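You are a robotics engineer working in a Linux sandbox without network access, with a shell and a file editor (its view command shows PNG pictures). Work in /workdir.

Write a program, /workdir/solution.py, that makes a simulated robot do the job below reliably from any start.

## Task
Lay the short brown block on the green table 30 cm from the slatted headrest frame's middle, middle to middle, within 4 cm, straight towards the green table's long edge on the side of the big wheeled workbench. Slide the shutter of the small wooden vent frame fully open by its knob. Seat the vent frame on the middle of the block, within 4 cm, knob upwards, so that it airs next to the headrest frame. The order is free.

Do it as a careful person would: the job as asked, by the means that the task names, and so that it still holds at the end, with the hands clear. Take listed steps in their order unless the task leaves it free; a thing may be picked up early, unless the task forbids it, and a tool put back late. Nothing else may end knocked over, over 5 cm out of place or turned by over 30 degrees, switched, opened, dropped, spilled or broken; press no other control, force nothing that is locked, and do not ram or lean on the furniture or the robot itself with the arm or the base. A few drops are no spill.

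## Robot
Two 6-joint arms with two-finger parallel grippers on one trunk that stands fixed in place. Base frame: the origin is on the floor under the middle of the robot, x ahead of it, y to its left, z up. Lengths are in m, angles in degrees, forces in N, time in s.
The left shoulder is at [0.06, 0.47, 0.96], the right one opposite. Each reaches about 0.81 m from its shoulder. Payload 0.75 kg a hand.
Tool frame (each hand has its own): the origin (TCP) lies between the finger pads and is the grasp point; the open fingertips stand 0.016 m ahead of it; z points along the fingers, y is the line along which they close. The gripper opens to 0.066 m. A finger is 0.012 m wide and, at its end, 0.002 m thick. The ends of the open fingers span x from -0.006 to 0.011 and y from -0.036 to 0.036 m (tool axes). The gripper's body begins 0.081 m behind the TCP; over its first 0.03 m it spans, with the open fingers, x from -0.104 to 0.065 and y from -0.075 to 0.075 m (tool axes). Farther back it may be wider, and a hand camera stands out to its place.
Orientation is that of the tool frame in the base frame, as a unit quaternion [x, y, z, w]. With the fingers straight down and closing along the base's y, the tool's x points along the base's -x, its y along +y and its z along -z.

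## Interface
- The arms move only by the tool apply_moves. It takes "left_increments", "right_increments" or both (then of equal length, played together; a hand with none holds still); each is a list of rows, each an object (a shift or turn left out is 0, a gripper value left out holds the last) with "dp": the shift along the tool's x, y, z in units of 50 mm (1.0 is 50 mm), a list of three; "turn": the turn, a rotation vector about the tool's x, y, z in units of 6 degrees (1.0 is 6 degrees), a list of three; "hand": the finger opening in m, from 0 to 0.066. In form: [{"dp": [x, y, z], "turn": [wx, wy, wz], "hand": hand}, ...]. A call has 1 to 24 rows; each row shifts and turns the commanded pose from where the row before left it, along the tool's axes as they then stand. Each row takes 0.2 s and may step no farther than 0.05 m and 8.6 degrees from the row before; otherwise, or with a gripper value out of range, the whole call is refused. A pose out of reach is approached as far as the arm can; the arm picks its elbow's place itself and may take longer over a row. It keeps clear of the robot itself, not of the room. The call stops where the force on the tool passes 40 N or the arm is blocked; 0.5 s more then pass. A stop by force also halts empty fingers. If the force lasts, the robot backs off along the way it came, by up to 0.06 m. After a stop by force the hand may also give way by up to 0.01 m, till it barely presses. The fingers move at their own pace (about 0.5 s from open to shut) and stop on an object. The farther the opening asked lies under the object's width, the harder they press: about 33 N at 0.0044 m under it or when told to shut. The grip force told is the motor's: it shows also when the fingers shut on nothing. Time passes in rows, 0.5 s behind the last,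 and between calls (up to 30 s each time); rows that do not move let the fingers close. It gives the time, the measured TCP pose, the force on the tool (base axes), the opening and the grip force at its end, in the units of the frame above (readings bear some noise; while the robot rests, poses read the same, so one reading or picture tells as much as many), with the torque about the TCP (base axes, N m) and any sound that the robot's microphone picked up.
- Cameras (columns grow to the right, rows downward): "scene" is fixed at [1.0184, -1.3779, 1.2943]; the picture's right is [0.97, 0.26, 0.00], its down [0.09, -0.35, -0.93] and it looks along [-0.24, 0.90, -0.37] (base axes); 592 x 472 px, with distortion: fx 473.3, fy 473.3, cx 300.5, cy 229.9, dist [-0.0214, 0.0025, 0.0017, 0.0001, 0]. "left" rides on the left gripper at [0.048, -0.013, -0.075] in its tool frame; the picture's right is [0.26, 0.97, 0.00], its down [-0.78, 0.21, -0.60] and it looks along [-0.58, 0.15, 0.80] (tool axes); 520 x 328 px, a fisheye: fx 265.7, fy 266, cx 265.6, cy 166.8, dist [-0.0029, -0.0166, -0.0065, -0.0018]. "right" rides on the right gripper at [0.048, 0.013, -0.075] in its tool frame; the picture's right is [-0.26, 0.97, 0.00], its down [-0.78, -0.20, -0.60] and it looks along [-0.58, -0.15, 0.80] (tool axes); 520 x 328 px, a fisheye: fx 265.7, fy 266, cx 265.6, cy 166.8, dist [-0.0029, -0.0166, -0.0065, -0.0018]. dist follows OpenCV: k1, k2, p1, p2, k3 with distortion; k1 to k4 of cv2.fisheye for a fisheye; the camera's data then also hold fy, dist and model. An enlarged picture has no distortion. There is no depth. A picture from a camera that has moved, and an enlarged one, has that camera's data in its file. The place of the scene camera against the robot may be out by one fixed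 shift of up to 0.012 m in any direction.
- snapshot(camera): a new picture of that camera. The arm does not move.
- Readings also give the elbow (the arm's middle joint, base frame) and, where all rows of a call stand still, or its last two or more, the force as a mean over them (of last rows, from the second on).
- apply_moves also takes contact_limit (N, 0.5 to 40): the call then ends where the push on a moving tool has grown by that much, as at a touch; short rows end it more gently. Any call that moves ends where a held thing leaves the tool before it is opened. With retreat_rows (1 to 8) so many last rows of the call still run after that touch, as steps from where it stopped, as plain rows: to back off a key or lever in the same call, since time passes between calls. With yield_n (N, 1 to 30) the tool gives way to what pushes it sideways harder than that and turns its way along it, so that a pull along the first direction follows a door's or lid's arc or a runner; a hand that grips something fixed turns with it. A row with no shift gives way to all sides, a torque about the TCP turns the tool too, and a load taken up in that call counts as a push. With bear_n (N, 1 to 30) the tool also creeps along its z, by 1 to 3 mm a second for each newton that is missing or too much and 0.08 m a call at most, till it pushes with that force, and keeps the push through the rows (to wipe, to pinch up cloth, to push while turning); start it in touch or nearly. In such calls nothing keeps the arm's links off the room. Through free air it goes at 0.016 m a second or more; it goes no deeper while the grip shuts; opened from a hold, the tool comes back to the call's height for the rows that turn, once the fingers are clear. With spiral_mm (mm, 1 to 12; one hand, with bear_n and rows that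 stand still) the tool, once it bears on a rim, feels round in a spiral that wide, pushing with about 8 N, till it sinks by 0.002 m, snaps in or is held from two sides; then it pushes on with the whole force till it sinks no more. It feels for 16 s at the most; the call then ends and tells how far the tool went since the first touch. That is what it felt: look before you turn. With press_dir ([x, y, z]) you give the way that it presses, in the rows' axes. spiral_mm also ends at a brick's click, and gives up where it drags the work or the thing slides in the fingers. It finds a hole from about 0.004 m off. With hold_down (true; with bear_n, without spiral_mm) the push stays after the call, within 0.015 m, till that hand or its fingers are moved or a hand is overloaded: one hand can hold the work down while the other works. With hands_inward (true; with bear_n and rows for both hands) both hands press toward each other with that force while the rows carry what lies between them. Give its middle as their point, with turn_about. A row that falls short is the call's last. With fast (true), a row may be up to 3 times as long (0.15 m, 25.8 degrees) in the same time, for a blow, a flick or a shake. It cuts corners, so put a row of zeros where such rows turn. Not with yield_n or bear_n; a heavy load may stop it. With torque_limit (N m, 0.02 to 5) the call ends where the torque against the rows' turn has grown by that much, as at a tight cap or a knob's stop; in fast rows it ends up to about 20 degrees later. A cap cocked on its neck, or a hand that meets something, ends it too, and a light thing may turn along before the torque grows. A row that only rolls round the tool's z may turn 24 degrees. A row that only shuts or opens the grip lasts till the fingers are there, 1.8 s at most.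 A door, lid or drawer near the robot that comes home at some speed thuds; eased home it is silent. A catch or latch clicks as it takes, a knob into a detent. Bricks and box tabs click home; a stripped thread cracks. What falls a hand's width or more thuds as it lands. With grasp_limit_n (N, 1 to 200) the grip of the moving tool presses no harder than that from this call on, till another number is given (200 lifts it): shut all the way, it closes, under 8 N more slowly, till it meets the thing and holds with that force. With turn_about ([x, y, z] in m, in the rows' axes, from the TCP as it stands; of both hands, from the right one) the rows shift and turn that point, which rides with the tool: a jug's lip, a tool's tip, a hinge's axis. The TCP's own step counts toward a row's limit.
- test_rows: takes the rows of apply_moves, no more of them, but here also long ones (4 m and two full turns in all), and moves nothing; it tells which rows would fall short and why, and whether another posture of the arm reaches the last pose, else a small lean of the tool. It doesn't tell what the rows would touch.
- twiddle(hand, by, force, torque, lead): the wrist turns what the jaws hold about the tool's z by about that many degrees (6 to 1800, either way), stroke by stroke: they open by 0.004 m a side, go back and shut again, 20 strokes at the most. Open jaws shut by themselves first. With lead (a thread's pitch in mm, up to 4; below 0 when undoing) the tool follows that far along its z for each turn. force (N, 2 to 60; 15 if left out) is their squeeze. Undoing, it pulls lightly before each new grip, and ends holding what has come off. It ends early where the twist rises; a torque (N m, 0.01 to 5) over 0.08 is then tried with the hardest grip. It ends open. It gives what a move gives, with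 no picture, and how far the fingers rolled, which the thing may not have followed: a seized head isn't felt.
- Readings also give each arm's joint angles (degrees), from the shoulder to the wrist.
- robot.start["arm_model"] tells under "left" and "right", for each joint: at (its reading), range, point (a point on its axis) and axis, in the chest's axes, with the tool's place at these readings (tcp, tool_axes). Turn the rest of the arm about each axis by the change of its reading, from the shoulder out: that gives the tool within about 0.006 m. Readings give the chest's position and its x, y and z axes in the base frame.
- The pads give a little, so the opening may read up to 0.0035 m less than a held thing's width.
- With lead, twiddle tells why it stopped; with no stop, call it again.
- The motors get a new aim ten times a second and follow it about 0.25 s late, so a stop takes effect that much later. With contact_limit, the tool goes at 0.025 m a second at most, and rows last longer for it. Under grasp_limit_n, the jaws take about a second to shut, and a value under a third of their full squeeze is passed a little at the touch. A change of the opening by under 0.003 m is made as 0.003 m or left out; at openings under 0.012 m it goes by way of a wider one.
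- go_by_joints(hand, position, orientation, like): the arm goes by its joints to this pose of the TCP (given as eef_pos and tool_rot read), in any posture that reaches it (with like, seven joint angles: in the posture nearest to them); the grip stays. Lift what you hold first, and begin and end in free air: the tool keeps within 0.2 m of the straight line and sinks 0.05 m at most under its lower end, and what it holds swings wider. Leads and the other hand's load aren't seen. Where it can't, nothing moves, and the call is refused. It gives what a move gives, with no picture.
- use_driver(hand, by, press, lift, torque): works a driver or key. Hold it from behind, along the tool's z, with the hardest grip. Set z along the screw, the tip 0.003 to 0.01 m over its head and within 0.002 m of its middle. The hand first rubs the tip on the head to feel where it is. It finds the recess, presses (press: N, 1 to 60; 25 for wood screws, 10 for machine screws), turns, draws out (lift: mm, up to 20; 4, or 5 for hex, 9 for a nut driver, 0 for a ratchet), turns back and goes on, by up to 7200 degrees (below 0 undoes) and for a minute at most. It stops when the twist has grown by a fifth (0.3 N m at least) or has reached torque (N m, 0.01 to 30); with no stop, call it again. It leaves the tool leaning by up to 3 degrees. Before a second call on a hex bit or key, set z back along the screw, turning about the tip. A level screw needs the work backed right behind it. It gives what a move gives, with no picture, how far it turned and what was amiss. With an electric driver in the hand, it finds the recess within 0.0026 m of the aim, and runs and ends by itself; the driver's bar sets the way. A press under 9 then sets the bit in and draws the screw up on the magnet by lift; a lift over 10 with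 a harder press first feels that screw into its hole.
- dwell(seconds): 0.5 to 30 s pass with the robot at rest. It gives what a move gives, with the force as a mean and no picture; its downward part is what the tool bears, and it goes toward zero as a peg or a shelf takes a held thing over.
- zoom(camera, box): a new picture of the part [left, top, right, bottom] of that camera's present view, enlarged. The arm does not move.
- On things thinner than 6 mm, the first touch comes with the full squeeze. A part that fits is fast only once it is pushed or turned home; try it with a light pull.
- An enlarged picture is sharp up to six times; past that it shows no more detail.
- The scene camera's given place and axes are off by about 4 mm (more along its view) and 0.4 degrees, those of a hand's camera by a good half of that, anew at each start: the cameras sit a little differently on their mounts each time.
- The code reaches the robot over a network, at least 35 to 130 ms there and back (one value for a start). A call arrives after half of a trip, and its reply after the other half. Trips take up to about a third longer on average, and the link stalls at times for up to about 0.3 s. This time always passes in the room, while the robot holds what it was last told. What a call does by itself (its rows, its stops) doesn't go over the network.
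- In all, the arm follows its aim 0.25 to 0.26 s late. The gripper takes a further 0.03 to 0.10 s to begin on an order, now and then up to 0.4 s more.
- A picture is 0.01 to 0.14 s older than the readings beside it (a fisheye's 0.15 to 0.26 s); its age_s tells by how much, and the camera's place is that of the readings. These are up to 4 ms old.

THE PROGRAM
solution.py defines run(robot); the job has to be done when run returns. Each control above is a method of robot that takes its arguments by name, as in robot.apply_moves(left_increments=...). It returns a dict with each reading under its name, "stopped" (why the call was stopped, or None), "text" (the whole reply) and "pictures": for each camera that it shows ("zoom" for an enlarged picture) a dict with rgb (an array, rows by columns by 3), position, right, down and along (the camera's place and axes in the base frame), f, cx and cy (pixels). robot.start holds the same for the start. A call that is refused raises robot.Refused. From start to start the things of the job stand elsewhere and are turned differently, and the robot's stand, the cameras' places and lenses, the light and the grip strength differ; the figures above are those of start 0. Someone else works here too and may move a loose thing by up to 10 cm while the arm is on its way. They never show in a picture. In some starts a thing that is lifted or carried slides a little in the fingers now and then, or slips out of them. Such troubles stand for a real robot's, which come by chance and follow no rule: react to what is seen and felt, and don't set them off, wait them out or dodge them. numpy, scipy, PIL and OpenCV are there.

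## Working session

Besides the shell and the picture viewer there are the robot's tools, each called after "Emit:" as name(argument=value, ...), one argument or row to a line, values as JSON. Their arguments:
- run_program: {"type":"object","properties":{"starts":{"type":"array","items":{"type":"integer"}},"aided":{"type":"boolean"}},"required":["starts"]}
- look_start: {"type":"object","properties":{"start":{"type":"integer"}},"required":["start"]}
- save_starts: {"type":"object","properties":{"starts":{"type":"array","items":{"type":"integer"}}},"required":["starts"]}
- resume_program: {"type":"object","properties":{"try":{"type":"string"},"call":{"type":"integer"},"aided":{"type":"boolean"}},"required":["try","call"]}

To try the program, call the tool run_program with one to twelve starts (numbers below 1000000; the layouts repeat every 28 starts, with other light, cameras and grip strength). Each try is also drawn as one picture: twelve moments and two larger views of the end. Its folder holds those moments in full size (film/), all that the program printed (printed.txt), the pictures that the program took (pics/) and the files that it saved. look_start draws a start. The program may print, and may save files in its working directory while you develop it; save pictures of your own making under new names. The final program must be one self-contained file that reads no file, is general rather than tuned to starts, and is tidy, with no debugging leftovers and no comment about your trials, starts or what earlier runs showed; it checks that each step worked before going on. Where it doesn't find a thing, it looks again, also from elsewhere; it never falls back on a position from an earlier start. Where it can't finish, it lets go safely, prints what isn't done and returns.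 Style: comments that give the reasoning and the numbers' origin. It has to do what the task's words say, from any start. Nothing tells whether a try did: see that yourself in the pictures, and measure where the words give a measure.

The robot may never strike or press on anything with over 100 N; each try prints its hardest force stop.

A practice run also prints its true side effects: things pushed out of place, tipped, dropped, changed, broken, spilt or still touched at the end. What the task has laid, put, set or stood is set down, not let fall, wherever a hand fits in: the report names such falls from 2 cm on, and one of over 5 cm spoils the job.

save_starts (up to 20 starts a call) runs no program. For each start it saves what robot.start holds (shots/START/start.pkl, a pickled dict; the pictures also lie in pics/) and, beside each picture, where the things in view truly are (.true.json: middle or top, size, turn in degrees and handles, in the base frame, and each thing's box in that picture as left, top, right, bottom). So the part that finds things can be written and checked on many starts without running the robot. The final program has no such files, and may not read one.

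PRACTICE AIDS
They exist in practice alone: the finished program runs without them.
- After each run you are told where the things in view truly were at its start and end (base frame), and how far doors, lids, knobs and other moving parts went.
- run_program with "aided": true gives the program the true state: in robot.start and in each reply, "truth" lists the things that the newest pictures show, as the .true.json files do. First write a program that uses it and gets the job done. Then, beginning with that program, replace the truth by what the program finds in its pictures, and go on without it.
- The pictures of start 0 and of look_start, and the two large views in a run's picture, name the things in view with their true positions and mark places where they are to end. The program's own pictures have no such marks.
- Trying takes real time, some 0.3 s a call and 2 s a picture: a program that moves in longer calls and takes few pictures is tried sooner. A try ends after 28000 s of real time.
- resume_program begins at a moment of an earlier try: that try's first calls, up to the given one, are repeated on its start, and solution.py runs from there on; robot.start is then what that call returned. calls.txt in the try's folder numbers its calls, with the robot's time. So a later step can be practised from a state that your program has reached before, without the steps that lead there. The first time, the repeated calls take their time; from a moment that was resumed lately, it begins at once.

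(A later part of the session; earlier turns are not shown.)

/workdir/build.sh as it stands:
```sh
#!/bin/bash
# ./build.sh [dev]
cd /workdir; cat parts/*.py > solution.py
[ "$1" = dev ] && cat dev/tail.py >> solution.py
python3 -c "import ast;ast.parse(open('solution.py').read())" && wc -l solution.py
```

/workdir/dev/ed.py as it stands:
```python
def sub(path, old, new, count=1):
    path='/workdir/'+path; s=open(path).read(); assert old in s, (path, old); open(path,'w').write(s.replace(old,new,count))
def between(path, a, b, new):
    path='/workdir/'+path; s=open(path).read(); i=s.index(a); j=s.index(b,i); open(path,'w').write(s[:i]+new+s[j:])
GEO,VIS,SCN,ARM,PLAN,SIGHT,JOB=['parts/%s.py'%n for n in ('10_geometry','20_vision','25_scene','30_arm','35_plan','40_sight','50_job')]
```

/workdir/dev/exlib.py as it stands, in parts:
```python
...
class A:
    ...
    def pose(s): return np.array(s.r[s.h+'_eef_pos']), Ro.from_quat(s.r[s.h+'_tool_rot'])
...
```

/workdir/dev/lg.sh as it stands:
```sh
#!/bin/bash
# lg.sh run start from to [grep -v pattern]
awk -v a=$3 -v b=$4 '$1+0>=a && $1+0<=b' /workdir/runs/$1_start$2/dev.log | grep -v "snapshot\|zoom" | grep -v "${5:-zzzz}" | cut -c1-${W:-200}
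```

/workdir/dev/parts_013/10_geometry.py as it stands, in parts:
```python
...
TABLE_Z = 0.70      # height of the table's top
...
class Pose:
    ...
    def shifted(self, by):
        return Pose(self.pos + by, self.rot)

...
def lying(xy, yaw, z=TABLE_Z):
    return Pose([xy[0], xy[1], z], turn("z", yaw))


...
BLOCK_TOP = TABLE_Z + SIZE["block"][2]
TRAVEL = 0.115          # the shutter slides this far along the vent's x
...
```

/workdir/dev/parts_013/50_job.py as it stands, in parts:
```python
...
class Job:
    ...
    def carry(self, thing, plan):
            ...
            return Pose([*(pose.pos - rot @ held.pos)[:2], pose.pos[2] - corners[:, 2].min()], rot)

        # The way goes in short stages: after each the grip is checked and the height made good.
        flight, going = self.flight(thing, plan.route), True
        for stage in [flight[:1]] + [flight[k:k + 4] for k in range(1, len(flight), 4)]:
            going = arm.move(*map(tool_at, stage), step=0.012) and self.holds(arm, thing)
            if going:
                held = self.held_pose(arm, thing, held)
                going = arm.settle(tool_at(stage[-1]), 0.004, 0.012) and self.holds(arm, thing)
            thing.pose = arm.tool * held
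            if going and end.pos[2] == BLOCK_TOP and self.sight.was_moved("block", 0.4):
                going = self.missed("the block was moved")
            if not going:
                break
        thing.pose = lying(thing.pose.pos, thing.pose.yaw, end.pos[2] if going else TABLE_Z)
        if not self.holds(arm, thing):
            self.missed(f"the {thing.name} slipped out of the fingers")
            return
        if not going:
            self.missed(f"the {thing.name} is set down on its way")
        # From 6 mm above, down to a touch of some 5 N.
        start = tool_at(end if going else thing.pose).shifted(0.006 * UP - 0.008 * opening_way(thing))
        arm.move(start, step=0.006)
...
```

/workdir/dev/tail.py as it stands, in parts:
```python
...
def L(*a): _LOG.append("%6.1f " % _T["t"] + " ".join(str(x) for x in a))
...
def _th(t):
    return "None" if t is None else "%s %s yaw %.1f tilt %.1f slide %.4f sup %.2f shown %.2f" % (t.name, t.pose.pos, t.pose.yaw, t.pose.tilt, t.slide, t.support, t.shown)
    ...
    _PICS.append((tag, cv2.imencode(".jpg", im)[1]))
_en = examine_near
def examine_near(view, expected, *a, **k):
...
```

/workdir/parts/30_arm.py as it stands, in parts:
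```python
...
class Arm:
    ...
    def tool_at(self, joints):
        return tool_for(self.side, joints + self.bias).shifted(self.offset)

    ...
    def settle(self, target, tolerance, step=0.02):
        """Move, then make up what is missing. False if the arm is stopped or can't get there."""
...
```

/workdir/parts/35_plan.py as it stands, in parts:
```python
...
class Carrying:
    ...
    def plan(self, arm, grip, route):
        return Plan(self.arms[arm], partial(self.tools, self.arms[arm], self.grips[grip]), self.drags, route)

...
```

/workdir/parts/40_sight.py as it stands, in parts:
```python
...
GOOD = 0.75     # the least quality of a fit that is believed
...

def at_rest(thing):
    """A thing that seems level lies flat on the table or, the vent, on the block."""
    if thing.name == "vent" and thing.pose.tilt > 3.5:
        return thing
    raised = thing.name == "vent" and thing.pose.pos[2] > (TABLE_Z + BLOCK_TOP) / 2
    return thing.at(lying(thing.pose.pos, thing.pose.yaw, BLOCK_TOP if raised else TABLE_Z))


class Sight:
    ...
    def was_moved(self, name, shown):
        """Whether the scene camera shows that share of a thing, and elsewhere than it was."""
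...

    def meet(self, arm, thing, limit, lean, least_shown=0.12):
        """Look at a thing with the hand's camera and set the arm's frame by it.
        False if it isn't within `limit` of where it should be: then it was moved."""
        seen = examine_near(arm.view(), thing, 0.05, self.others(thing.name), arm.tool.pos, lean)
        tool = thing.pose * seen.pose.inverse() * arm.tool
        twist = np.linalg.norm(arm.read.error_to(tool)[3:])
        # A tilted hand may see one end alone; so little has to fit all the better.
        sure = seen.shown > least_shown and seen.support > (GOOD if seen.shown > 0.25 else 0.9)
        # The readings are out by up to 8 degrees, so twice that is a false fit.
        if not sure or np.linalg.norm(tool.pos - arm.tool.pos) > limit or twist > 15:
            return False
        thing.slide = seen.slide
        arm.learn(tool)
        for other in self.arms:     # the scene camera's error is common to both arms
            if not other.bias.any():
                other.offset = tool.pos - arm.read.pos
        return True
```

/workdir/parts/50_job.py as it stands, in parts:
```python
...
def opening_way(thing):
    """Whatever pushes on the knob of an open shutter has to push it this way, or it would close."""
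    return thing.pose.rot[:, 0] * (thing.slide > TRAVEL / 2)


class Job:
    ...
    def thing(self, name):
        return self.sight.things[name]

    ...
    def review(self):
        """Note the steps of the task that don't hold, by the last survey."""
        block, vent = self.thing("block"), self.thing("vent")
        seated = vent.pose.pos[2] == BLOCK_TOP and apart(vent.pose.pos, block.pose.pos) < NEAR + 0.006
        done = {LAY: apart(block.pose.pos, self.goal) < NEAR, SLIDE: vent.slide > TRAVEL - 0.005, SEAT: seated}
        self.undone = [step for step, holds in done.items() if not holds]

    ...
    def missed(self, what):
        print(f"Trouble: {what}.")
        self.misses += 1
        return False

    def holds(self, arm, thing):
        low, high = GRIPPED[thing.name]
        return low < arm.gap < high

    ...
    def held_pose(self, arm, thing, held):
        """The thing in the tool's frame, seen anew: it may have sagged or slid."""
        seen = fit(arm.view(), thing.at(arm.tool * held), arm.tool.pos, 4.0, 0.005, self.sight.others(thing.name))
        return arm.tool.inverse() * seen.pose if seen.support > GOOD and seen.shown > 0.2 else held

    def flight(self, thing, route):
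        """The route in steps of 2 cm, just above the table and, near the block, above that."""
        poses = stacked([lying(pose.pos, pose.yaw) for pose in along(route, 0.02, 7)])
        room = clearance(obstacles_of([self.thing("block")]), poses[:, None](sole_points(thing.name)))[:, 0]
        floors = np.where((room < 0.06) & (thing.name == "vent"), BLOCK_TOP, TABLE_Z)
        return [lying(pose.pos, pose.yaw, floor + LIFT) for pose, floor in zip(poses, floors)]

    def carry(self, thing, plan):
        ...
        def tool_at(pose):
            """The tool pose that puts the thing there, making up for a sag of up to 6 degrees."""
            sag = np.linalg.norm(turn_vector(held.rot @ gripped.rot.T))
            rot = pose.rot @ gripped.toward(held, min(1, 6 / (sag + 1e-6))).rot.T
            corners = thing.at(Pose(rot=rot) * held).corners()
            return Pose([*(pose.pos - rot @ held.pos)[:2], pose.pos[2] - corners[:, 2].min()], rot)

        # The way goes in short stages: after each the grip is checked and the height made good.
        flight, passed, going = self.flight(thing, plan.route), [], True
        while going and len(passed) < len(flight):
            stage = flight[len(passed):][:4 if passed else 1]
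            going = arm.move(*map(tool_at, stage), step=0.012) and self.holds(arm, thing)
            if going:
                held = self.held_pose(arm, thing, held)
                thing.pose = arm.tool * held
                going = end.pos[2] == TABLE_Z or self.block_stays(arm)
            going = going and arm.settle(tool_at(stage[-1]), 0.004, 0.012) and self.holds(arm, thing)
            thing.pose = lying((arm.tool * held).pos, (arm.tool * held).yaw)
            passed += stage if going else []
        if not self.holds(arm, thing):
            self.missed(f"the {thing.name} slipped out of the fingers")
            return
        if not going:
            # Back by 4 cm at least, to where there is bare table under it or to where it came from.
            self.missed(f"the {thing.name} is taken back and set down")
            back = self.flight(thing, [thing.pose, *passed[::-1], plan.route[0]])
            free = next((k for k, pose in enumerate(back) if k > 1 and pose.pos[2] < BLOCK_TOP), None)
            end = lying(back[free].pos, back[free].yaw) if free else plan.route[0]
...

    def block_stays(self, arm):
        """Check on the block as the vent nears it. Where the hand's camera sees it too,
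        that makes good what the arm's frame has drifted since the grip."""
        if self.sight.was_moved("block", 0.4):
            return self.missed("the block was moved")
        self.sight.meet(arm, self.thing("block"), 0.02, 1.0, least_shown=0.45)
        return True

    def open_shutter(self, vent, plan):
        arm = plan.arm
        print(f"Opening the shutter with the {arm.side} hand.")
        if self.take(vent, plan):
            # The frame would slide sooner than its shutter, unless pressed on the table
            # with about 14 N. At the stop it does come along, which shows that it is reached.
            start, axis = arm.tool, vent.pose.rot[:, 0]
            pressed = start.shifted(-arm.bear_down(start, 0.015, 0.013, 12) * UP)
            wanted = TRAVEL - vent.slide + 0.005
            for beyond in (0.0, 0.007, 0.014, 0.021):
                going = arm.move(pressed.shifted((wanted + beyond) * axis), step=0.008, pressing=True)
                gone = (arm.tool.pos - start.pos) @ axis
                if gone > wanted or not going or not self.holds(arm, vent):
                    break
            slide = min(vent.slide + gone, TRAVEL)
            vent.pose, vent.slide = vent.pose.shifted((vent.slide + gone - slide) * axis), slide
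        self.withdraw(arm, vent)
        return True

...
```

Emit:
run_program(
  starts=[2,22,27,15,4,6],
  aided=true,
)

```text
start 2: the program ran to its end; ended at 181 s after 143 calls; force stops 0; side effects: none; picture: runs/014_start2/film.png
truly, at the start (base frame, m): seasoned sample middle [0.622, 0.141, 0.712], turned -104.0 degrees; green steel table top [0.775, 0.424, 0.7], turned -90.0 degrees; second vent shutter middle [0.316, 0.008, 0.719], slid to 0.0 (shut 0.0, open 0.115); sliding vent middle [0.316, -0.05, 0.714], turned -90.0 degrees
truly, at the end (base frame, m): seasoned sample middle [0.553, 0.042, 0.712], turned -78.0 degrees; green steel table top [0.775, 0.424, 0.7], turned -90.0 degrees; second vent shutter middle [0.557, -0.008, 0.744], slid to 0.1112 (shut 0.0, open 0.115); sliding vent middle [0.56, 0.046, 0.739], turned -94.0 degrees
truly, parts that move: second vent shutter slides from 0 (shut) to 115 (open) mm: 0 at the start, 0 to 115 on the way, 111.2 at the end
goal [0.5601 0.0388 0.7   ] table 90.2 boards 89.5
29 Dragging the block with the left hand.
58 Carrying the block with the left hand.
96 Opening the shutter with the right hand.
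136 Carrying the vent with the left hand.
180 The job is done.
calls 143 cpu 22

start 22: the program ran to its end; ended at 204 s after 164 calls; force stops 0; side effects: none; picture: runs/014_start22/film.png
truly, at the start (base frame, m): seasoned sample middle [0.615, -0.222, 0.712], turned 131.0 degrees; green steel table top [0.874, -0.225, 0.7], turned 180.0 degrees; second vent shutter middle [0.465, 0.045, 0.719], slid to 0.0 (shut 0.0, open 0.115); sliding vent middle [0.411, 0.023, 0.714], turned -158.0 degrees; cabin headrest middle [0.488, -0.596, 0.722], turned 180.0 degrees
truly, at the end (base frame, m): seasoned sample middle [0.498, -0.295, 0.712], turned 162.0 degrees; green steel table top [0.874, -0.225, 0.7], turned 180.0 degrees; second vent shutter middle [0.455, -0.273, 0.744], slid to 0.1148 (shut 0.0, open 0.115); sliding vent middle [0.509, -0.291, 0.739], turned 162.0 degrees
truly, parts that move: second vent shutter slides from 0 (shut) to 115 (open) mm: 0 at the start, 0 to 115 on the way, 114.8 at the end
goal [ 0.4932 -0.3075  0.7   ] table -0.3 boards 1.0
28 Dragging the block with the right hand.
57 Carrying the block with the right hand.
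93 Opening the shutter with the left hand.
101 Trouble: the vent is not where it was seen.
111 Opening the shutter with the left hand.
149 Carrying the vent with the right hand.
204 The job is done.
calls 164 cpu 25

start 27: the program ran to its end; ended at 197 s after 152 calls; force stops 0; side effects: none; picture: runs/014_start27/film.png
truly, at the start (base frame, m): seasoned sample middle [0.614, -0.253, 0.712], turned 86.0 degrees; green steel table top [0.874, -0.225, 0.7], turned -180.0 degrees; second vent shutter middle [0.42, -0.087, 0.719], slid to 0.0 (shut 0.0, open 0.115); sliding vent middle [0.379, -0.046, 0.714], turned 135.0 degrees; cabin headrest middle [0.492, -0.593, 0.722], turned -180.0 degrees
truly, at the end (base frame, m): seasoned sample middle [0.492, -0.296, 0.712], turned 97.0 degrees; green steel table top [0.874, -0.225, 0.7], turned -180.0 degrees; second vent shutter middle [0.496, -0.243, 0.744], slid to 0.115 (shut 0.0, open 0.115); sliding vent middle [0.503, -0.299, 0.739], turned 97.0 degrees
truly, parts that move: second vent shutter slides from 0 (shut) to 115 (open) mm: 0 at the start, 0 to 115 on the way, 115 at the end
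goal [ 0.478 -0.302  0.7  ] table 0.2 boards 1.5
31 Carrying the block with the right hand.
51 Trouble: the block slipped out of the fingers.
60 Carrying the block with the right hand.
97 Opening the shutter with the right hand.
138 Carrying the vent with the right hand.
196 The job is done.
calls 152 cpu 24

start 15: the program ran to its end; ended at 212 s after 174 calls; force stops 0; side effects: none; picture: runs/014_start15/film.png
truly, at the start (base frame, m): seasoned sample middle [0.568, 0.134, 0.712], turned 133.0 degrees; green steel table top [0.625, 0.374, 0.7], turned -90.0 degrees; second vent shutter middle [0.262, -0.062, 0.719], slid to 0.0 (shut 0.0, open 0.115); sliding vent middle [0.308, -0.097, 0.714], turned -37.0 degrees
truly, at the end (base frame, m): seasoned sample middle [0.583, -0.078, 0.712], turned 61.0 degrees; green steel table top [0.625, 0.374, 0.7], turned -90.0 degrees; second vent shutter middle [0.559, -0.127, 0.744], slid to 0.1134 (shut 0.0, open 0.115); sliding vent middle [0.586, -0.078, 0.739], turned -120.0 degrees
truly, parts that move: second vent shutter slides from 0 (shut) to 115 (open) mm: 0 at the start, 0 to 115 on the way, 113.4 at the end
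goal [ 0.5819 -0.083   0.7   ] table 90.3 boards 92.0
30 Carrying the block with the left hand.
41 Trouble: the block is not where it was seen.
49 Carrying the block with the left hand.
91 Carrying the block with the right hand.
132 Opening the shutter with the right hand.
166 Carrying the vent with the right hand.
210 The job is done.
calls 174 cpu 28

start 4: the program ran to its end; ended at 135 s after 122 calls; force stops 0; side effects: none; picture: runs/014_start4/film.png
truly, at the start (base frame, m): seasoned sample middle [0.618, -0.102, 0.712], turned -163.0 degrees; green steel table top [0.874, -0.225, 0.7], turned 180.0 degrees; second vent shutter middle [0.458, 0.184, 0.719], slid to 0.0 (shut 0.0, open 0.115); sliding vent middle [0.4, 0.184, 0.714], turned 180.0 degrees; cabin headrest middle [0.457, -0.341, 0.722], turned 180.0 degrees
truly, at the end (base frame, m): seasoned sample middle [0.457, -0.044, 0.712], turned -164.0 degrees; green steel table top [0.874, -0.225, 0.7], turned 180.0 degrees; second vent shutter middle [0.41, -0.03, 0.744], slid to 0.115 (shut 0.0, open 0.115); sliding vent middle [0.465, -0.043, 0.739], turned 167.0 degrees
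truly, parts that move: second vent shutter slides from 0 (shut) to 115 (open) mm: 0 at the start, 0 to 115 on the way, 115 at the end
goal [ 0.4598 -0.0408  0.7   ] table 0.4 boards 0.0
24 Carrying the block with the right hand.
60 Opening the shutter with the left hand.
92 Carrying the vent with the left hand.
133 The job is done.
calls 122 cpu 17

start 6: the program ran to its end; ended at 156 s after 133 calls; force stops 0; side effects: none; picture: runs/014_start6/film.png
truly, at the start (base frame, m): seasoned sample middle [0.513, -0.244, 0.712], turned -164.0 degrees; green steel table top [0.874, -0.225, 0.7], turned 180.0 degrees; second vent shutter middle [0.429, 0.045, 0.719], slid to 0.0 (shut 0.0, open 0.115); sliding vent middle [0.39, 0.002, 0.714], turned -132.0 degrees; cabin headrest middle [0.433, -0.592, 0.722], turned 180.0 degrees
truly, at the end (base frame, m): seasoned sample middle [0.437, -0.294, 0.712], turned -150.0 degrees; green steel table top [0.874, -0.225, 0.7], turned 180.0 degrees; second vent shutter middle [0.394, -0.317, 0.744], slid to 0.1138 (shut 0.0, open 0.115); sliding vent middle [0.442, -0.289, 0.739], turned -150.0 degrees
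truly, parts that move: second vent shutter slides from 0 (shut) to 115 (open) mm: 0 at the start, 0 to 115 on the way, 113.8 at the end
goal [ 0.422  -0.2853  0.7   ] table -0.3 boards 2.0
29 Carrying the block with the right hand.
37 Trouble: the block is not where it was seen.
45 Carrying the block with the right hand.
77 Opening the shutter with the left hand.
111 Carrying the vent with the right hand.
155 The job is done.
calls 133 cpu 20
```

```bash
cd /workdir; W=210 dev/lg.sh 014 2 136 200 | grep -v "near " | tail -62
```

```text
 141.7    #99 l 24 rows [0.2763, -0.088, 0.8589] F [-3.8, 14.6, 3.3] gap 0.066  
 142.5    #100 l 1 rows [0.2768, -0.0894, 0.8597] F [-2.2, 8.5, 3.3] gap 0.066  
 142.5 meet True bias [-0.3  0.3 -0.   1.8  2.5  0.6] offset [  6.8 -12.2   5.9] tool in thing [ 30.2 -41.8 158.8] TRUE [0.322, -0.058, 0.714] yaw -90.0 tilt 0 0.1146
 144.3    #102 l 5 rows [0.3106, -0.1017, 0.804] F [-9.1, 18.6, 3.8] gap 0.066  
 144.3 settle True err [-1.7  1.  -1.7] [0.4 0.3 0.1] q [-67.  46.  74.   5.  28. -13.]
 144.3 meet True bias [-0.2  0.3 -0.   2.   2.6  0.2] offset [  6.5 -12.4   6.2] tool in thing [ 41.9  -8.8 103.1] TRUE [0.322, -0.058, 0.714] yaw -90.0 tilt 0 0.1146
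 145.7    #104 l 3 rows [0.3177, -0.1128, 0.7829] F [-9.0, 20.0, 4.4] gap 0.066  
 145.7 settle True err [ 0.3 -0.1 -0.6] [0.  0.2 0.3] q [-67.  51.  69.   5.  27. -13.]
 145.7 meet True bias [-0.2  0.3 -0.1  2.4  2.6 -0.3] offset [  5.7 -13.4   6. ] tool in thing [53.7 -1.8 81.7] TRUE [0.322, -0.058, 0.714] yaw -90.0 tilt 0 0.1146
 147.0    #106 l 2 rows [0.3212, -0.1161, 0.7755] F [-9.9, 21.1, 5.2] gap 0.066  
 147.0 settle True err [ 1.3 -0.3  0.7] [-0.5 -0.2 -0.4] q [-67.  52.  68.   4.  26. -11.]
 147.0 meet True bias [-0.2  0.3 -0.1  2.6  2.6 -0.3] offset [  5.4 -13.6   5.6] tool in thing [57.2  1.2 73.5] TRUE [0.322, -0.058, 0.714] yaw -90.0 tilt 0 0.1146
 149.4    #108 l 3 rows [0.3217, -0.1168, 0.7755] F [-10.2, 19.9, 4.8] gap 0.0499  
 151.2    #109 l 6 rows [0.3204, -0.1142, 0.7453] F [-6.6, 16.4, 6.5] gap 0.0499  
 152.6    #110 l 3 rows [0.32, -0.1147, 0.7453] F [-5.3, 12.5, 6.8] gap 0.0209  
 153.8    #111 l 3 rows [0.3181, -0.1113, 0.7454] F [10.6, -22.2, -12.7] gap 0.0209  
 153.8 held  [61.7 26.7 15.2] -> vent [ 0.3221 -0.0621  0.7011] yaw -88.7 tilt 1.0 slide 0.1147 sup 1.00 shown 0.87 TRUE [0.321, -0.055, 0.714] yaw -89.0 tilt 0 0.112
 153.8 meet False bias [-0.2  0.3 -0.1  2.6  2.6 -0.3] offset [  5.4 -13.6   5.6] tool in thing [-99.7 263.7  43.7] TRUE [0.553, 0.042, 0.712] yaw -78.0 tilt 0 
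 155.5    #115 l 3 rows [0.3194, -0.1116, 0.758] F [7.7, -18.1, -13.2] gap 0.0209  
 155.5 settle True err [-0.7  1.1 -2.4] [ 0.1 -0.2 -0.3] q [-66.  54.  68.   1.  26.  -8.]
 158.2    #116 l 10 rows [0.3924, -0.0803, 0.7851] F [-0.9, -0.7, -11.5] gap 0.0209  
 158.2 held  [61.7 26.5 14.6] -> vent [ 0.3947 -0.0324  0.7395] yaw -90.4 tilt 0.4 slide 0.1147 sup 1.00 shown 0.87 TRUE [0.395, -0.026, 0.752] yaw -91.0 tilt 1 0.1121
 158.2 meet False bias [-0.2  0.3 -0.1  2.6  2.6 -0.3] offset [  5.4 -13.6   5.6] tool in thing [-85.2 187.   82.5] TRUE [0.553, 0.042, 0.712] yaw -78.0 tilt 0 
 158.2 settle True err [-1.1 -0.4 -0.5] [-0.1  0.4  0.6] q [-58.  52.  66.  -7.  30.   7.]
 161.1    #120 l 9 rows [0.4686, -0.0493, 0.8013] F [-18.8, 19.5, 1.4] gap 0.0209  
 161.1 held same [61.7 26.5 14.6] -> vent [ 0.4716 -0.003   0.754 ] yaw -92.2 tilt 1.2 slide 0.1147 sup 1.00 shown 0.87 TRUE [0.472, 0.004, 0.766] yaw -93.0 tilt 2 0.1121
 161.1 meet False bias [-0.2  0.3 -0.1  2.6  2.6 -0.3] offset [  5.4 -13.6   5.6] tool in thing [-71.3 107.8  98. ] TRUE [0.553, 0.042, 0.712] yaw -78.0 tilt 0 
 162.9    #124 l 3 rows [0.4673, -0.0463, 0.7857] F [-8.3, 10.4, 2.1] gap 0.0209  
 162.9 settle True err [ 0.7  0.7 -0.3] [ 0.  -0.   0.1] q [-49.  56.  59. -14.  35.  21.]
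 165.2    #125 l 9 rows [0.5376, -0.0164, 0.7855] F [-26.2, 22.2, 1.7] gap 0.0209  
 165.2 held  [61.6 26.6 15. ] -> vent [0.5404 0.0309 0.7388] yaw -92.9 tilt 0.3 slide 0.1147 sup 1.00 shown 0.87 TRUE [0.541, 0.037, 0.751] yaw -94.0 tilt 1 0.1121
 165.2 meet False bias [-0.2  0.3 -0.1  2.6  2.6 -0.3] offset [  5.4 -13.6   5.6] tool in thing [-53.3  33.9  82. ] TRUE [0.553, 0.042, 0.712] yaw -78.0 tilt 0 
 165.2 settle True err [-1.  -1.7 -1. ] [-0.2  0.2 -0.3] q [-42.  63.  43. -18.  45.  30.]
 166.9    #129 l 3 rows [0.556, -0.0061, 0.7871] F [-29.2, 22.5, 2.7] gap 0.0209  
 166.9 held  [61.5 26.5 14.9] -> vent [0.5586 0.0412 0.7405] yaw -92.7 tilt 0.1 slide 0.1147 sup 1.00 shown 0.87 TRUE [0.56, 0.048, 0.753] yaw -94.0 tilt 1 0.1121
 166.9 meet False bias [-0.2  0.3 -0.1  2.6  2.6 -0.3] offset [  5.4 -13.6   5.6] tool in thing [-47.   13.7  83.4] TRUE [0.553, 0.042, 0.712] yaw -78.0 tilt 0 
 166.9 settle True err [-0.5  0.4  0.6] [-0.   0.1  0.1] q [-40.  66.  38. -18.  48.  31.]
 168.7    #133 l 3 rows [0.5568, -0.0003, 0.773] F [26.7, -21.8, -7.4] gap 0.0209  
 169.7    #134 l 2 rows [0.5575, -0.0019, 0.7772] F [-16.1, 13.1, 1.4] gap 0.0209  
 170.8    #135 l 2 rows [0.5569, -0.0048, 0.7767] F [-27.9, 22.8, 2.5] gap 0.0209  
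 171.8    #136 l 2 rows [0.5565, -0.0069, 0.7774] F [-0.9, 2.6, -5.8] gap 0.0209  
 173.2    #137 l 3 rows [0.5574, -0.008, 0.7814] F [-10.1, 8.6, -4.8] gap 0.0499  
 175.0    #138 l 6 rows [0.5565, -0.0092, 0.8171] F [30.2, -24.5, -5.3] gap 0.0499  
 176.6    #139 l 5 rows [0.5422, 0.0253, 0.8789] F [22.6, -20.0, -3.0] gap 0.0499  
 180.4    #140 l 16 rows [0.3487, 0.4723, 1.1868] F [10.2, -0.1, 8.9] gap 0.066  
 180.4 scene_fit headrest headrest [0.8601 0.04   0.7029] yaw 90.2 tilt 0.1 slide 0.0000 sup 0.96 shown 0.95 TRUE [0.851, 0.043, 0.722] yaw -90.0 tilt 0 
 180.4 scene_fit vent vent [0.5668 0.0406 0.7252] yaw -93.7 tilt 0.0 slide 0.1105 sup 0.93 shown 0.59 TRUE [0.56, 0.046, 0.739] yaw -94.0 tilt 0 0.1112
 180.4 PRINT The job is done.
```

```bash
cd /workdir; W=210 dev/lg.sh 014 22 93 112 | head -20; W=210 dev/lg.sh 014 27 40 60 | head -40
```

```text
  93.0    #66 r 12 rows [0.3494, -0.4683, 1.1816] F [2.7, 0.5, -7.4] gap 0.066  
  93.0   near headrest [ 0.4916 -0.6074  0.702 ] yaw 179.7 tilt 0.5 slide 0.0000 sup 0.73 shown 1.00
  93.0 scene_fit headrest headrest [ 0.4916 -0.6074  0.702 ] yaw 179.7 tilt 0.5 slide 0.0000 sup 0.73 shown 1.00 TRUE [0.488, -0.596, 0.722] yaw 180.0 tilt 0 
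  93.0   near vent [0.3949 0.0103 0.6976] yaw -157.2 tilt 0.1 slide -0.0010 sup 1.00 shown 0.95
  93.0 scene_fit vent vent [0.3949 0.0103 0.6976] yaw -157.2 tilt 0.1 slide -0.0010 sup 1.00 shown 0.95 TRUE [0.411, 0.023, 0.714] yaw -158.0 tilt 0 0.0
  93.0   near block [ 0.4986 -0.3047  0.7006] yaw 163.0 tilt 0.1 slide 0.0000 sup 1.00 shown 1.00
  93.0 scene_fit block block [ 0.4986 -0.3047  0.7006] yaw 163.0 tilt 0.1 slide 0.0000 sup 1.00 shown 1.00 TRUE [0.498, -0.295, 0.712] yaw 162.0 tilt 0 
  93.0 PRINT Opening the shutter with the left hand.
  93.0 PLAN l tilt 22 at [-60.   1.  44.] yaw 150 via 0 dyaw 0 to [ 0.274  -0.0405  0.7   ] q [[-51.0, 54.0, 68.0, 24.0, 44.0, -59.0], [-65.0, 51.0, 75.0, 28.0, 46.0, -77.0]]
  98.2    #70 l 19 rows [0.4366, 0.0457, 0.8564] F [-5.1, 7.7, 4.4] gap 0.066  
  98.2   near vent [0.3927 0.0009 0.7021] yaw -157.6 tilt 1.3 slide 0.0005 sup 1.00 shown 0.36
  98.2 meet True bias [-0.7  0.   0.1 -1.8  0.7  0.6] offset [-6.6 -6.   2. ] tool in thing [-32.3 -14.  155.5] TRUE [0.411, 0.023, 0.714] yaw -158.0 tilt 0 0.0
  99.9    #72 l 4 rows [0.4539, 0.0428, 0.805] F [-11.9, 14.7, 4.4] gap 0.066  
  99.9 settle True err [-1.6 -1.6  0.2] [ 0.3  0.1 -0.1] q [-53.  46.  71.  23.  49. -59.]
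  99.9   near vent [0.3929 0.0103 0.6997] yaw -157.2 tilt 0.1 slide 0.0014 sup 0.95 shown 0.32
  99.9 meet True bias [-0.6  0.   0.1 -1.8  0.7  0.7] offset [-5.4 -6.   2.1] tool in thing [-49.1  -3.8 104.6] TRUE [0.411, 0.023, 0.714] yaw -158.0 tilt 0 0.0
 101.3    #74 l 3 rows [0.4613, 0.0437, 0.7828] F [-12.4, 15.0, 6.2] gap 0.066  
 101.3 settle True err [-0.2  0.4  0.4] [-0.2  0.2 -0.1] q [-52.  49.  70.  23.  46. -59.]
 101.3   near vent [0.353  0.0543 0.7003] yaw -164.8 tilt 0.0 slide -0.0000 sup 1.00 shown 0.27
 101.3 meet False bias [-0.6  0.   0.1 -1.8  0.7  0.7] offset [-5.4 -6.   2.1] tool in thing [-56.4  -1.7  82.5] TRUE [0.366, 0.072, 0.714] yaw -166.0 tilt 0 0.0
  40.0    #24 r 4 rows [0.6176, -0.2922, 0.7867] F [7.0, 0.1, 4.7] gap 0.066  
  40.0 settle True err [ 1.6 -1.6  1.8] [ 0.1  0.1 -0.5] q [ 9. 56. 57. 30. 65. 92.]
  40.0   near block [ 0.6058 -0.2621  0.6997] yaw 85.5 tilt 0.1 slide 0.0000 sup 1.00 shown 0.68
  40.0 meet True bias [ 0.3 -0.1  0.  -3.6 -0.8  1.5] offset [-14.    1.4  -1.5] tool in thing [-36.6  -2.1  81. ] TRUE [0.614, -0.253, 0.712] yaw 86.0 tilt 0 
  41.5    #26 r 3 rows [0.6156, -0.2829, 0.7614] F [-17.0, -2.8, 4.8] gap 0.066  
  41.5 settle True err [-0.8 -0.8 -1.1] [ 0.   0.1 -0.1] q [10. 59. 56. 30. 62. 91.]
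  41.5   near block [ 0.6064 -0.2615  0.7001] yaw 85.5 tilt 0.1 slide 0.0000 sup 1.00 shown 0.68
  41.5 meet True bias [ 0.2 -0.1  0.  -3.7 -0.8  1.6] offset [-14.    1.4  -1.4] tool in thing [-27.8   0.8  55.8] TRUE [0.614, -0.253, 0.712] yaw 86.0 tilt 0 
  42.7    #28 r 2 rows [0.6157, -0.278, 0.7522] F [-24.2, -5.2, 6.0] gap 0.066  
  42.7 settle True err [-1.   0.1 -1.3] [-0.1 -0.   0.1] q [10. 60. 56. 30. 62. 91.]
  42.7   near block [ 0.606  -0.2621  0.7   ] yaw 85.3 tilt 0.1 slide 0.0000 sup 1.00 shown 0.68
  42.7 meet True bias [ 0.3 -0.1  0.  -3.8 -0.7  1.5] offset [-13.2   1.5  -1.4] tool in thing [-22.6   0.7  46.6] TRUE [0.614, -0.253, 0.712] yaw 86.0 tilt 0 
  44.6    #30 r 5 rows [0.6166, -0.2775, 0.7255] F [-24.6, -5.6, 7.3] gap 0.066  
  46.0    #31 r 3 rows [0.6188, -0.277, 0.7255] F [2.0, -1.3, 4.7] gap 0.0593  
  47.2    #32 r 3 rows [0.6147, -0.2771, 0.7275] F [27.7, 4.5, -11.9] gap 0.0593  
  47.2 held  [11.4  0.1 27.2] -> block [ 0.6041 -0.2623  0.7015] yaw 85.7 tilt 1.0 slide 0.0000 sup 1.00 shown 1.00 TRUE [0.612, -0.253, 0.714] yaw 87.0 tilt 0 
  48.7    #34 r 3 rows [0.6169, -0.2779, 0.7406] F [21.6, 4.5, -9.9] gap 0.0593  
  48.7 settle True err [ 0.4 -0.8 -0.2] [ 0.1 -0.2 -0.4] q [10. 61. 56. 31. 60. 91.]
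  51.2    #35 r 9 rows [0.564, -0.2943, 0.7451] F [-4.7, -1.0, -0.5] gap 0.0 stopped in row 7 (right hand): the held thing left the tool; the commanded pose is now the measured one ['stopped in row 7 (right han
  51.2 PRINT Trouble: the block slipped out of the fingers.
  52.2    #36 r 2 rows [0.5641, -0.2942, 0.7451] F [-3.5, -1.0, -0.4] gap 0.0  
  53.8    #37 r 5 rows [0.5611, -0.2944, 0.7733] F [17.8, 4.6, -8.3] gap 0.0  
  55.5    #38 r 5 rows [0.5596, -0.3218, 0.8465] F [18.5, 2.1, -6.3] gap 0.0  
  60.0    #39 r 19 rows [0.3496, -0.4716, 1.1841] F [9.5, 2.2, 7.5] gap 0.066  
  60.0   near headrest [ 0.4823 -0.6023  0.7055] yaw 0.2 tilt 0.3 slide 0.0000 sup 1.00 shown 0.47
  60.0 scene_fit headrest headrest [ 0.4823 -0.6023  0.7055] yaw 0.2 tilt 0.3 slide 0.0000 sup 1.00 shown 0.47 TRUE [0.492, -0.593, 0.722] yaw -180.0 tilt 0 
  60.0   near vent [ 0.3628 -0.0506  0.6998] yaw 135.3 tilt 0.4 slide -0.0007 sup 1.00 shown 0.99
  60.0 scene_fit vent vent [ 0.3628 -0.0506  0.6998] yaw 135.3 tilt 0.4 slide -0.0007 sup 1.00 shown 0.99 TRUE [0.379, -0.046, 0.714] yaw 135.0 tilt 0 0.0
  60.0   near block [ 0.5609 -0.2703  0.7034] yaw 81.5 tilt 0.2 slide 0.0000 sup 1.00 shown 1.00
  60.0 scene_fit block block [ 0.5609 -0.2703  0.7034] yaw 81.5 tilt 0.2 slide 0.0000 sup 1.00 shown 1.00 TRUE [0.57, -0.262, 0.712] yaw 82.0 tilt 0 
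  60.0 PRINT Carrying the block with the right hand.
  60.0 PLAN r tilt 12 at [ 2.  0. 21.] yaw 0 via 0 dyaw 15 to [ 0.4813 -0.3023  0.7   ] q [[17.0, 55.0, 68.0, 17.0, 53.0, -74.0], [16.0, 44.0, 93.0, 21.0, 44.0, -95.0]]
```

```bash
cd /workdir; for s in 22 27 15 4 6; do echo == $s; t=$(grep "PRINT Carrying the vent" runs/014_start$s/dev.log | tail -1 | awk '{print $1}'); W=190 dev/lg.sh 014 $s $t 400 "rows\|settle" | grep -A200 "held" | grep "meet\|held\|near block" | cut -c1-175 | tail -14; done
```

```text
== 22
 176.6 meet False bias [ 0.6  0.3 -0.5 -1.   0.5 -0. ] offset [ -2.  -16.4   4.3] tool in thing [ 211.4 -161.9   48.2] TRUE [0.498, -0.295, 0.712] yaw 162.0 tilt 0 
 180.9 held  [-44.7   0.4  52. ] -> vent [ 0.4363 -0.1567  0.7425] yaw 174.6 tilt 0.2 slide 0.1147 sup 0.91 shown 0.91 TRUE [0.441, -0.143, 0.753] yaw 173.0 tilt 1 0.115
 180.9   near block [ 0.5009 -0.3038  0.7012] yaw 162.9 tilt 0.1 slide 0.0000 sup 1.00 shown 0.91
 180.9   near block [ 0.4979 -0.3079  0.7018] yaw 163.5 tilt 0.1 slide 0.0000 sup 1.00 shown 0.30
 180.9 meet False bias [ 0.6  0.3 -0.5 -1.   0.5 -0. ] offset [ -2.  -16.4   4.3] tool in thing [ 158.6 -111.1   84.5] TRUE [0.498, -0.295, 0.712] yaw 162.0 tilt 0 
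 184.1 held  [-41.2   0.4  56. ] -> vent [ 0.4666 -0.23    0.7383] yaw 169.3 tilt 4.2 slide 0.1147 sup 0.91 shown 0.91 TRUE [0.471, -0.217, 0.748] yaw 168.0 tilt 5 0.115
 184.1   near block [ 0.4991 -0.3044  0.7009] yaw 162.8 tilt 0.0 slide 0.0000 sup 0.90 shown 0.50
 184.1   near block [ 0.4998 -0.3086  0.7001] yaw 164.2 tilt 0.0 slide 0.0000 sup 0.86 shown 0.15
 184.1 meet False bias [ 0.6  0.3 -0.5 -1.   0.5 -0. ] offset [ -2.  -16.4   4.3] tool in thing [106.5 -55.2  84.8] TRUE [0.498, -0.295, 0.712] yaw 162.0 tilt 0 
 188.3 held  [-41.4   0.4  56.2] -> vent [ 0.5032 -0.3016  0.7401] yaw 162.8 tilt 0.2 slide 0.1147 sup 0.91 shown 0.91 TRUE [0.506, -0.288, 0.75] yaw 162.0 tilt 1 0.115
 188.3   near block [ 0.4956 -0.3059  0.7   ] yaw 162.9 tilt 0.1 slide 0.0000 sup 0.99 shown 0.56
 188.3   near block [ 0.5025 -0.312   0.6996] yaw 163.2 tilt 0.0 slide 0.0000 sup 0.77 shown 0.25
 188.3 meet False bias [ 0.6  0.3 -0.5 -1.   0.5 -0. ] offset [ -2.  -16.4   4.3] tool in thing [54.6 -3.2 82.6] TRUE [0.498, -0.295, 0.712] yaw 162.0 tilt 0 
 203.5   near block [ 0.4989 -0.3044  0.7007] yaw 163.0 tilt 0.0 slide 0.0000 sup 0.97 shown 0.63
== 27
 165.5 meet False bias [ 0.7 -0.1  0.3 -3.7 -0.2  1.2] offset [-19.8   1.1  -0.2] tool in thing [254.5  97.5  85.8] TRUE [0.492, -0.297, 0.712] yaw 97.0 tilt 0 
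 170.7 held same [60.1 -0.6 42.1] -> vent [ 0.4238 -0.1836  0.7325] yaw 114.7 tilt 1.2 slide 0.1141 sup 1.00 shown 0.99 TRUE [0.441, -0.178, 0.746] yaw 115.0 tilt 1 0.1147
 170.7   near block [ 0.4849 -0.306   0.7047] yaw 96.4 tilt 0.2 slide 0.0000 sup 1.00 shown 0.73
 170.7   near block [ 0.4845 -0.3061  0.7   ] yaw 96.1 tilt 0.0 slide 0.0000 sup 0.00 shown 0.00
 170.7 meet False bias [ 0.7 -0.1  0.3 -3.7 -0.2  1.2] offset [-19.8   1.1  -0.2] tool in thing [185.5  66.4  74.2] TRUE [0.492, -0.297, 0.712] yaw 97.0 tilt 0 
 174.9 held same [60.1 -0.6 42.1] -> vent [ 0.4585 -0.2513  0.7403] yaw 104.2 tilt 0.4 slide 0.1141 sup 1.00 shown 0.99 TRUE [0.476, -0.246, 0.754] yaw 104.0 tilt 1 0.1147
 174.9   near block [ 0.4828 -0.3057  0.7039] yaw 96.2 tilt 0.1 slide 0.0000 sup 1.00 shown 0.63
 174.9   near block [ 0.4845 -0.3061  0.7   ] yaw 96.1 tilt 0.0 slide 0.0000 sup 0.00 shown 0.00
 174.9 meet False bias [ 0.7 -0.1  0.3 -3.7 -0.2  1.2] offset [-19.8   1.1  -0.2] tool in thing [116.6  29.3  82.4] TRUE [0.492, -0.297, 0.712] yaw 97.0 tilt 0 
 177.8 held same [60.1 -0.6 42.1] -> vent [ 0.4848 -0.3056  0.7456] yaw 95.9 tilt 0.2 slide 0.1141 sup 1.00 shown 0.99 TRUE [0.503, -0.299, 0.759] yaw 96.0 tilt 1 0.1147
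 177.8   near block [ 0.4814 -0.3051  0.7033] yaw 96.5 tilt 0.0 slide 0.0000 sup 1.00 shown 0.54
 177.8   near block [ 0.4845 -0.3061  0.7   ] yaw 96.1 tilt 0.0 slide 0.0000 sup 0.00 shown 0.00
 177.8 meet False bias [ 0.7 -0.1  0.3 -3.7 -0.2  1.2] offset [-19.8   1.1  -0.2] tool in thing [60.6  0.1 87.6] TRUE [0.492, -0.297, 0.712] yaw 97.0 tilt 0 
 195.7   near block [ 0.479  -0.3047  0.7018] yaw 95.4 tilt 0.0 slide 0.0000 sup 0.98 shown 0.33
== 15
 185.4 meet False bias [-0.4 -0.3 -0.5  5.1 -0.5 -2. ] offset [  2.7 -15.6  -0.5] tool in thing [-130.7  112.3   91.9] TRUE [0.583, -0.078, 0.712] yaw 61.0 tilt 0 
 189.8 held  [-26.4  28.7  57.6] -> vent [ 0.4661 -0.0955  0.7363] yaw -84.1 tilt 0.2 slide 0.1146 sup 0.99 shown 0.99 TRUE [0.465, -0.091, 0.749] yaw -84.0 tilt 0 0.115
 189.8   near block [ 0.5858 -0.0828  0.7011] yaw 60.8 tilt 0.0 slide 0.0000 sup 1.00 shown 0.87
 189.8   near block [ 0.5854 -0.0811  0.701 ] yaw 60.7 tilt 0.0 slide 0.0000 sup 1.00 shown 0.08
 189.8 meet False bias [-0.4 -0.3 -0.5  5.1 -0.5 -2. ] offset [  2.7 -15.6  -0.5] tool in thing [-111.6   64.4   79.4] TRUE [0.583, -0.078, 0.712] yaw 61.0 tilt 0 
 194.4 held  [-26.3  28.7  57.7] -> vent [ 0.5462 -0.0862  0.7402] yaw -107.4 tilt 0.3 slide 0.1146 sup 0.99 shown 0.99 TRUE [0.545, -0.083, 0.753] yaw -108.0 tilt 0 0.115
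 194.4   near block [ 0.583  -0.084   0.6994] yaw 60.9 tilt 0.0 slide 0.0000 sup 1.00 shown 0.55
 194.4   near block [ 0.5839 -0.0836  0.7   ] yaw 60.9 tilt 0.0 slide 0.0000 sup 0.00 shown 0.00
 194.4 meet False bias [-0.4 -0.3 -0.5  5.1 -0.5 -2. ] offset [  2.7 -15.6  -0.5] tool in thing [-73.5  19.2  83.7] TRUE [0.583, -0.078, 0.712] yaw 61.0 tilt 0 
 196.7 held  [-26.4  28.6  57.5] -> vent [ 0.583  -0.0838  0.7389] yaw -119.3 tilt 0.3 slide 0.1146 sup 0.99 shown 0.99 TRUE [0.582, -0.081, 0.751] yaw -120.0 tilt 1 0.115
 196.7   near block [ 0.5838 -0.0838  0.6997] yaw 60.9 tilt 0.0 slide 0.0000 sup 0.96 shown 0.57
 196.7   near block [ 0.5831 -0.083   0.7   ] yaw 61.0 tilt 0.0 slide 0.0000 sup 1.00 shown 0.03
 196.7 meet False bias [-0.4 -0.3 -0.5  5.1 -0.5 -2. ] offset [  2.7 -15.6  -0.5] tool in thing [-55.1  -1.   81.9] TRUE [0.583, -0.078, 0.712] yaw 61.0 tilt 0 
 209.9   near block [ 0.5845 -0.0826  0.6998] yaw 61.1 tilt 0.0 slide 0.0000 sup 0.96 shown 0.18
== 4
 106.7 meet False bias [ 0.  -0.5 -0.3 -3.9 -3.4 -1.6] offset [-10.8   5.   -2.7] tool in thing [-52.3 253.1  52.3] TRUE [0.457, -0.044, 0.712] yaw -164.0 tilt 0 
 110.7 held  [-36.1   0.6  62.1] -> vent [0.4191 0.1061 0.7431] yaw 174.6 tilt 0.8 slide 0.1139 sup 0.99 shown 1.00 TRUE [0.418, 0.106, 0.757] yaw 174.0 tilt 0 0.1147
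 110.7   near block [ 0.461  -0.041   0.6997] yaw 16.2 tilt 0.0 slide 0.0000 sup 1.00 shown 0.04
 110.7   near block [ 0.4578 -0.0439  0.6995] yaw 16.6 tilt 0.1 slide 0.0000 sup 1.00 shown 0.46
 110.7 meet True bias [ 0.2 -0.5 -0.3 -3.9 -3.5 -1.2] offset [-8.4  7.  -2.5] tool in thing [-47.  176.   87.6] TRUE [0.457, -0.044, 0.712] yaw -164.0 tilt 0 
 114.5 held  [-36.1   0.6  62.3] -> vent [0.4416 0.0317 0.7369] yaw 170.4 tilt 0.8 slide 0.1139 sup 0.99 shown 1.00 TRUE [0.438, 0.03, 0.751] yaw 170.0 tilt 1 0.1147
 114.5   near block [ 0.4598 -0.0403  0.6992] yaw 15.8 tilt 0.0 slide 0.0000 sup 0.72 shown 0.18
 114.5   near block [ 0.4597 -0.0436  0.6987] yaw 16.8 tilt 0.1 slide 0.0000 sup 1.00 shown 0.30
 114.5 meet False bias [ 0.2 -0.5 -0.3 -3.9 -3.5 -1.2] offset [-8.4  7.  -2.5] tool in thing [-48.6  99.9  81.9] TRUE [0.457, -0.044, 0.712] yaw -164.0 tilt 0 
 117.3 held  [-36.9   0.6  62.8] -> vent [ 0.4696 -0.0443  0.7376] yaw 166.5 tilt 0.3 slide 0.1139 sup 0.99 shown 1.00 TRUE [0.466, -0.043, 0.752] yaw 167.0 tilt 1 0.1147
 117.3   near block [ 0.4605 -0.041   0.6995] yaw 16.2 tilt 0.1 slide 0.0000 sup 0.97 shown 0.51
 117.3   near block [ 0.4575 -0.0454  0.6993] yaw 16.2 tilt 0.0 slide 0.0000 sup 1.00 shown 0.11
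 117.3 meet False bias [ 0.2 -0.5 -0.3 -3.9 -3.5 -1.2] offset [-8.4  7.  -2.5] tool in thing [-42.4  23.5  82.1] TRUE [0.457, -0.044, 0.712] yaw -164.0 tilt 0 
 133.1   near block [ 0.4599 -0.0409  0.6996] yaw 15.8 tilt 0.0 slide 0.0000 sup 0.97 shown 0.27
== 6
 130.1 meet False bias [ 0.   0.3 -0.3 -0.6  0.3  2. ] offset [-13.3  10.2   0.9] tool in thing [ 21.3 182.7  57.9] TRUE [0.437, -0.295, 0.712] yaw -150.0 tilt 0 
 133.2 held  [-60.3  -0.5  39. ] -> vent [ 0.4104 -0.1506  0.7424] yaw -142.5 tilt 0.4 slide 0.1143 sup 0.95 shown 1.00 TRUE [0.42, -0.162, 0.756] yaw -142.0 tilt 0 0.115
 133.2   near block [ 0.4273 -0.2818  0.7032] yaw 29.8 tilt 0.0 slide 0.0000 sup 0.98 shown 0.77
 133.2   near block [ 0.4249 -0.2848  0.7002] yaw 29.7 tilt 0.0 slide 0.0000 sup 1.00 shown 0.28
 133.2 meet False bias [ 0.   0.3 -0.3 -0.6  0.3  2. ] offset [-13.3  10.2   0.9] tool in thing [ -7.7 115.   82.2] TRUE [0.437, -0.295, 0.712] yaw -150.0 tilt 0 
 136.9 held  [-57.1  -0.   38.7] -> vent [ 0.4138 -0.2253  0.7429] yaw -146.5 tilt 0.7 slide 0.1143 sup 0.95 shown 1.00 TRUE [0.426, -0.235, 0.756] yaw -146.0 tilt 1 0.115
 136.9   near block [ 0.4271 -0.2822  0.7027] yaw 29.8 tilt 0.0 slide 0.0000 sup 1.00 shown 0.47
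 136.9   near block [ 0.4247 -0.2846  0.6996] yaw 29.4 tilt 0.0 slide 0.0000 sup 1.00 shown 0.07
 136.9 meet False bias [ 0.   0.3 -0.3 -0.6  0.3  2. ] offset [-13.3  10.2   0.9] tool in thing [-39.2  52.7  82.1] TRUE [0.437, -0.295, 0.712] yaw -150.0 tilt 0 
 141.3 held  [-56.9  -0.1  38.7] -> vent [ 0.4231 -0.2827  0.7337] yaw -150.4 tilt 0.8 slide 0.1143 sup 0.95 shown 1.00 TRUE [0.436, -0.291, 0.747] yaw -150.0 tilt 1 0.115
 141.3   near block [ 0.4236 -0.286   0.7002] yaw 29.8 tilt 0.0 slide 0.0000 sup 0.96 shown 0.35
 141.3   near block [ 0.4258 -0.2849  0.6998] yaw 29.6 tilt 0.0 slide 0.0000 sup 1.00 shown 0.20
 141.3 meet False bias [ 0.   0.3 -0.3 -0.6  0.3  2. ] offset [-13.3  10.2   0.9] tool in thing [-58.7   2.2  74.1] TRUE [0.437, -0.295, 0.712] yaw -150.0 tilt 0 
 155.1   near block [ 0.4248 -0.2848  0.701 ] yaw 29.8 tilt 0.0 slide 0.0000 sup 0.97 shown 0.25
```

```bash
cd /workdir; python3 - <<'E'
import sys; sys.path.insert(0,'dev')
from ed import *
between(JOB,'    def block_stays','    def open_shutter','')
sub(JOB,'''                thing.pose = arm.tool * held
                going = end.pos[2] == TABLE_Z or self.block_stays(arm)
            going = going and arm.settle(tool_at(stage[-1]), 0.004, 0.012) and self.holds(arm, thing)
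            thing.pose = lying((arm.tool * held).pos, (arm.tool * held).yaw)
            passed += stage if going else []
''','''                going = arm.settle(tool_at(stage[-1]), 0.004, 0.012) and self.holds(arm, thing)
            thing.pose = arm.tool * held
            if going and end.pos[2] == BLOCK_TOP and self.sight.was_moved("block", 0.4):
                going = self.missed("the block was moved")
            passed += stage if going else []
        thing.pose = lying(thing.pose.pos, thing.pose.yaw)
''')
sub(JOB,'''        flight, passed, going = self.flight(thing, plan.route), [], True
''','''        flight, passed, going = self.flight(thing, plan.route), [], True
        flight[0] = flight[0].shifted(0.008 * opening_way(thing))   # taking up the load, the hand sways by 4 mm
''')
sub(SIGHT,", least_shown=0.12):","):")
between(SIGHT,'        # A tilted hand may see one end','        # The readings are out','')
sub(SIGHT,"if not sure or np","if not convincing(seen) or np")
sub(SIGHT,'''def at_rest(thing):''','''def convincing(seen):
    """A hand's camera close to a thing may see one end alone; so little has to fit all the better."""
    return seen.shown > 0.12 and seen.support > (GOOD if seen.shown > 0.25 else 0.9)


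def at_rest(thing):''')
sub(JOB,"if seen.support > GOOD and seen.shown > 0.2 else held","if convincing(seen) else held")
sub(JOB,"vent.slide > TRAVEL - 0.005","vent.slide > TRAVEL - 0.0035")
sub('dev/tail.py','_en = examine_near','''_cv = convincing
def convincing(seen):
    out = _cv(seen)
    if not out: L("  unconvincing", _th(seen))
    return out
_en = examine_near''')
E
./build.sh dev
```

```text
1489 solution.py
```

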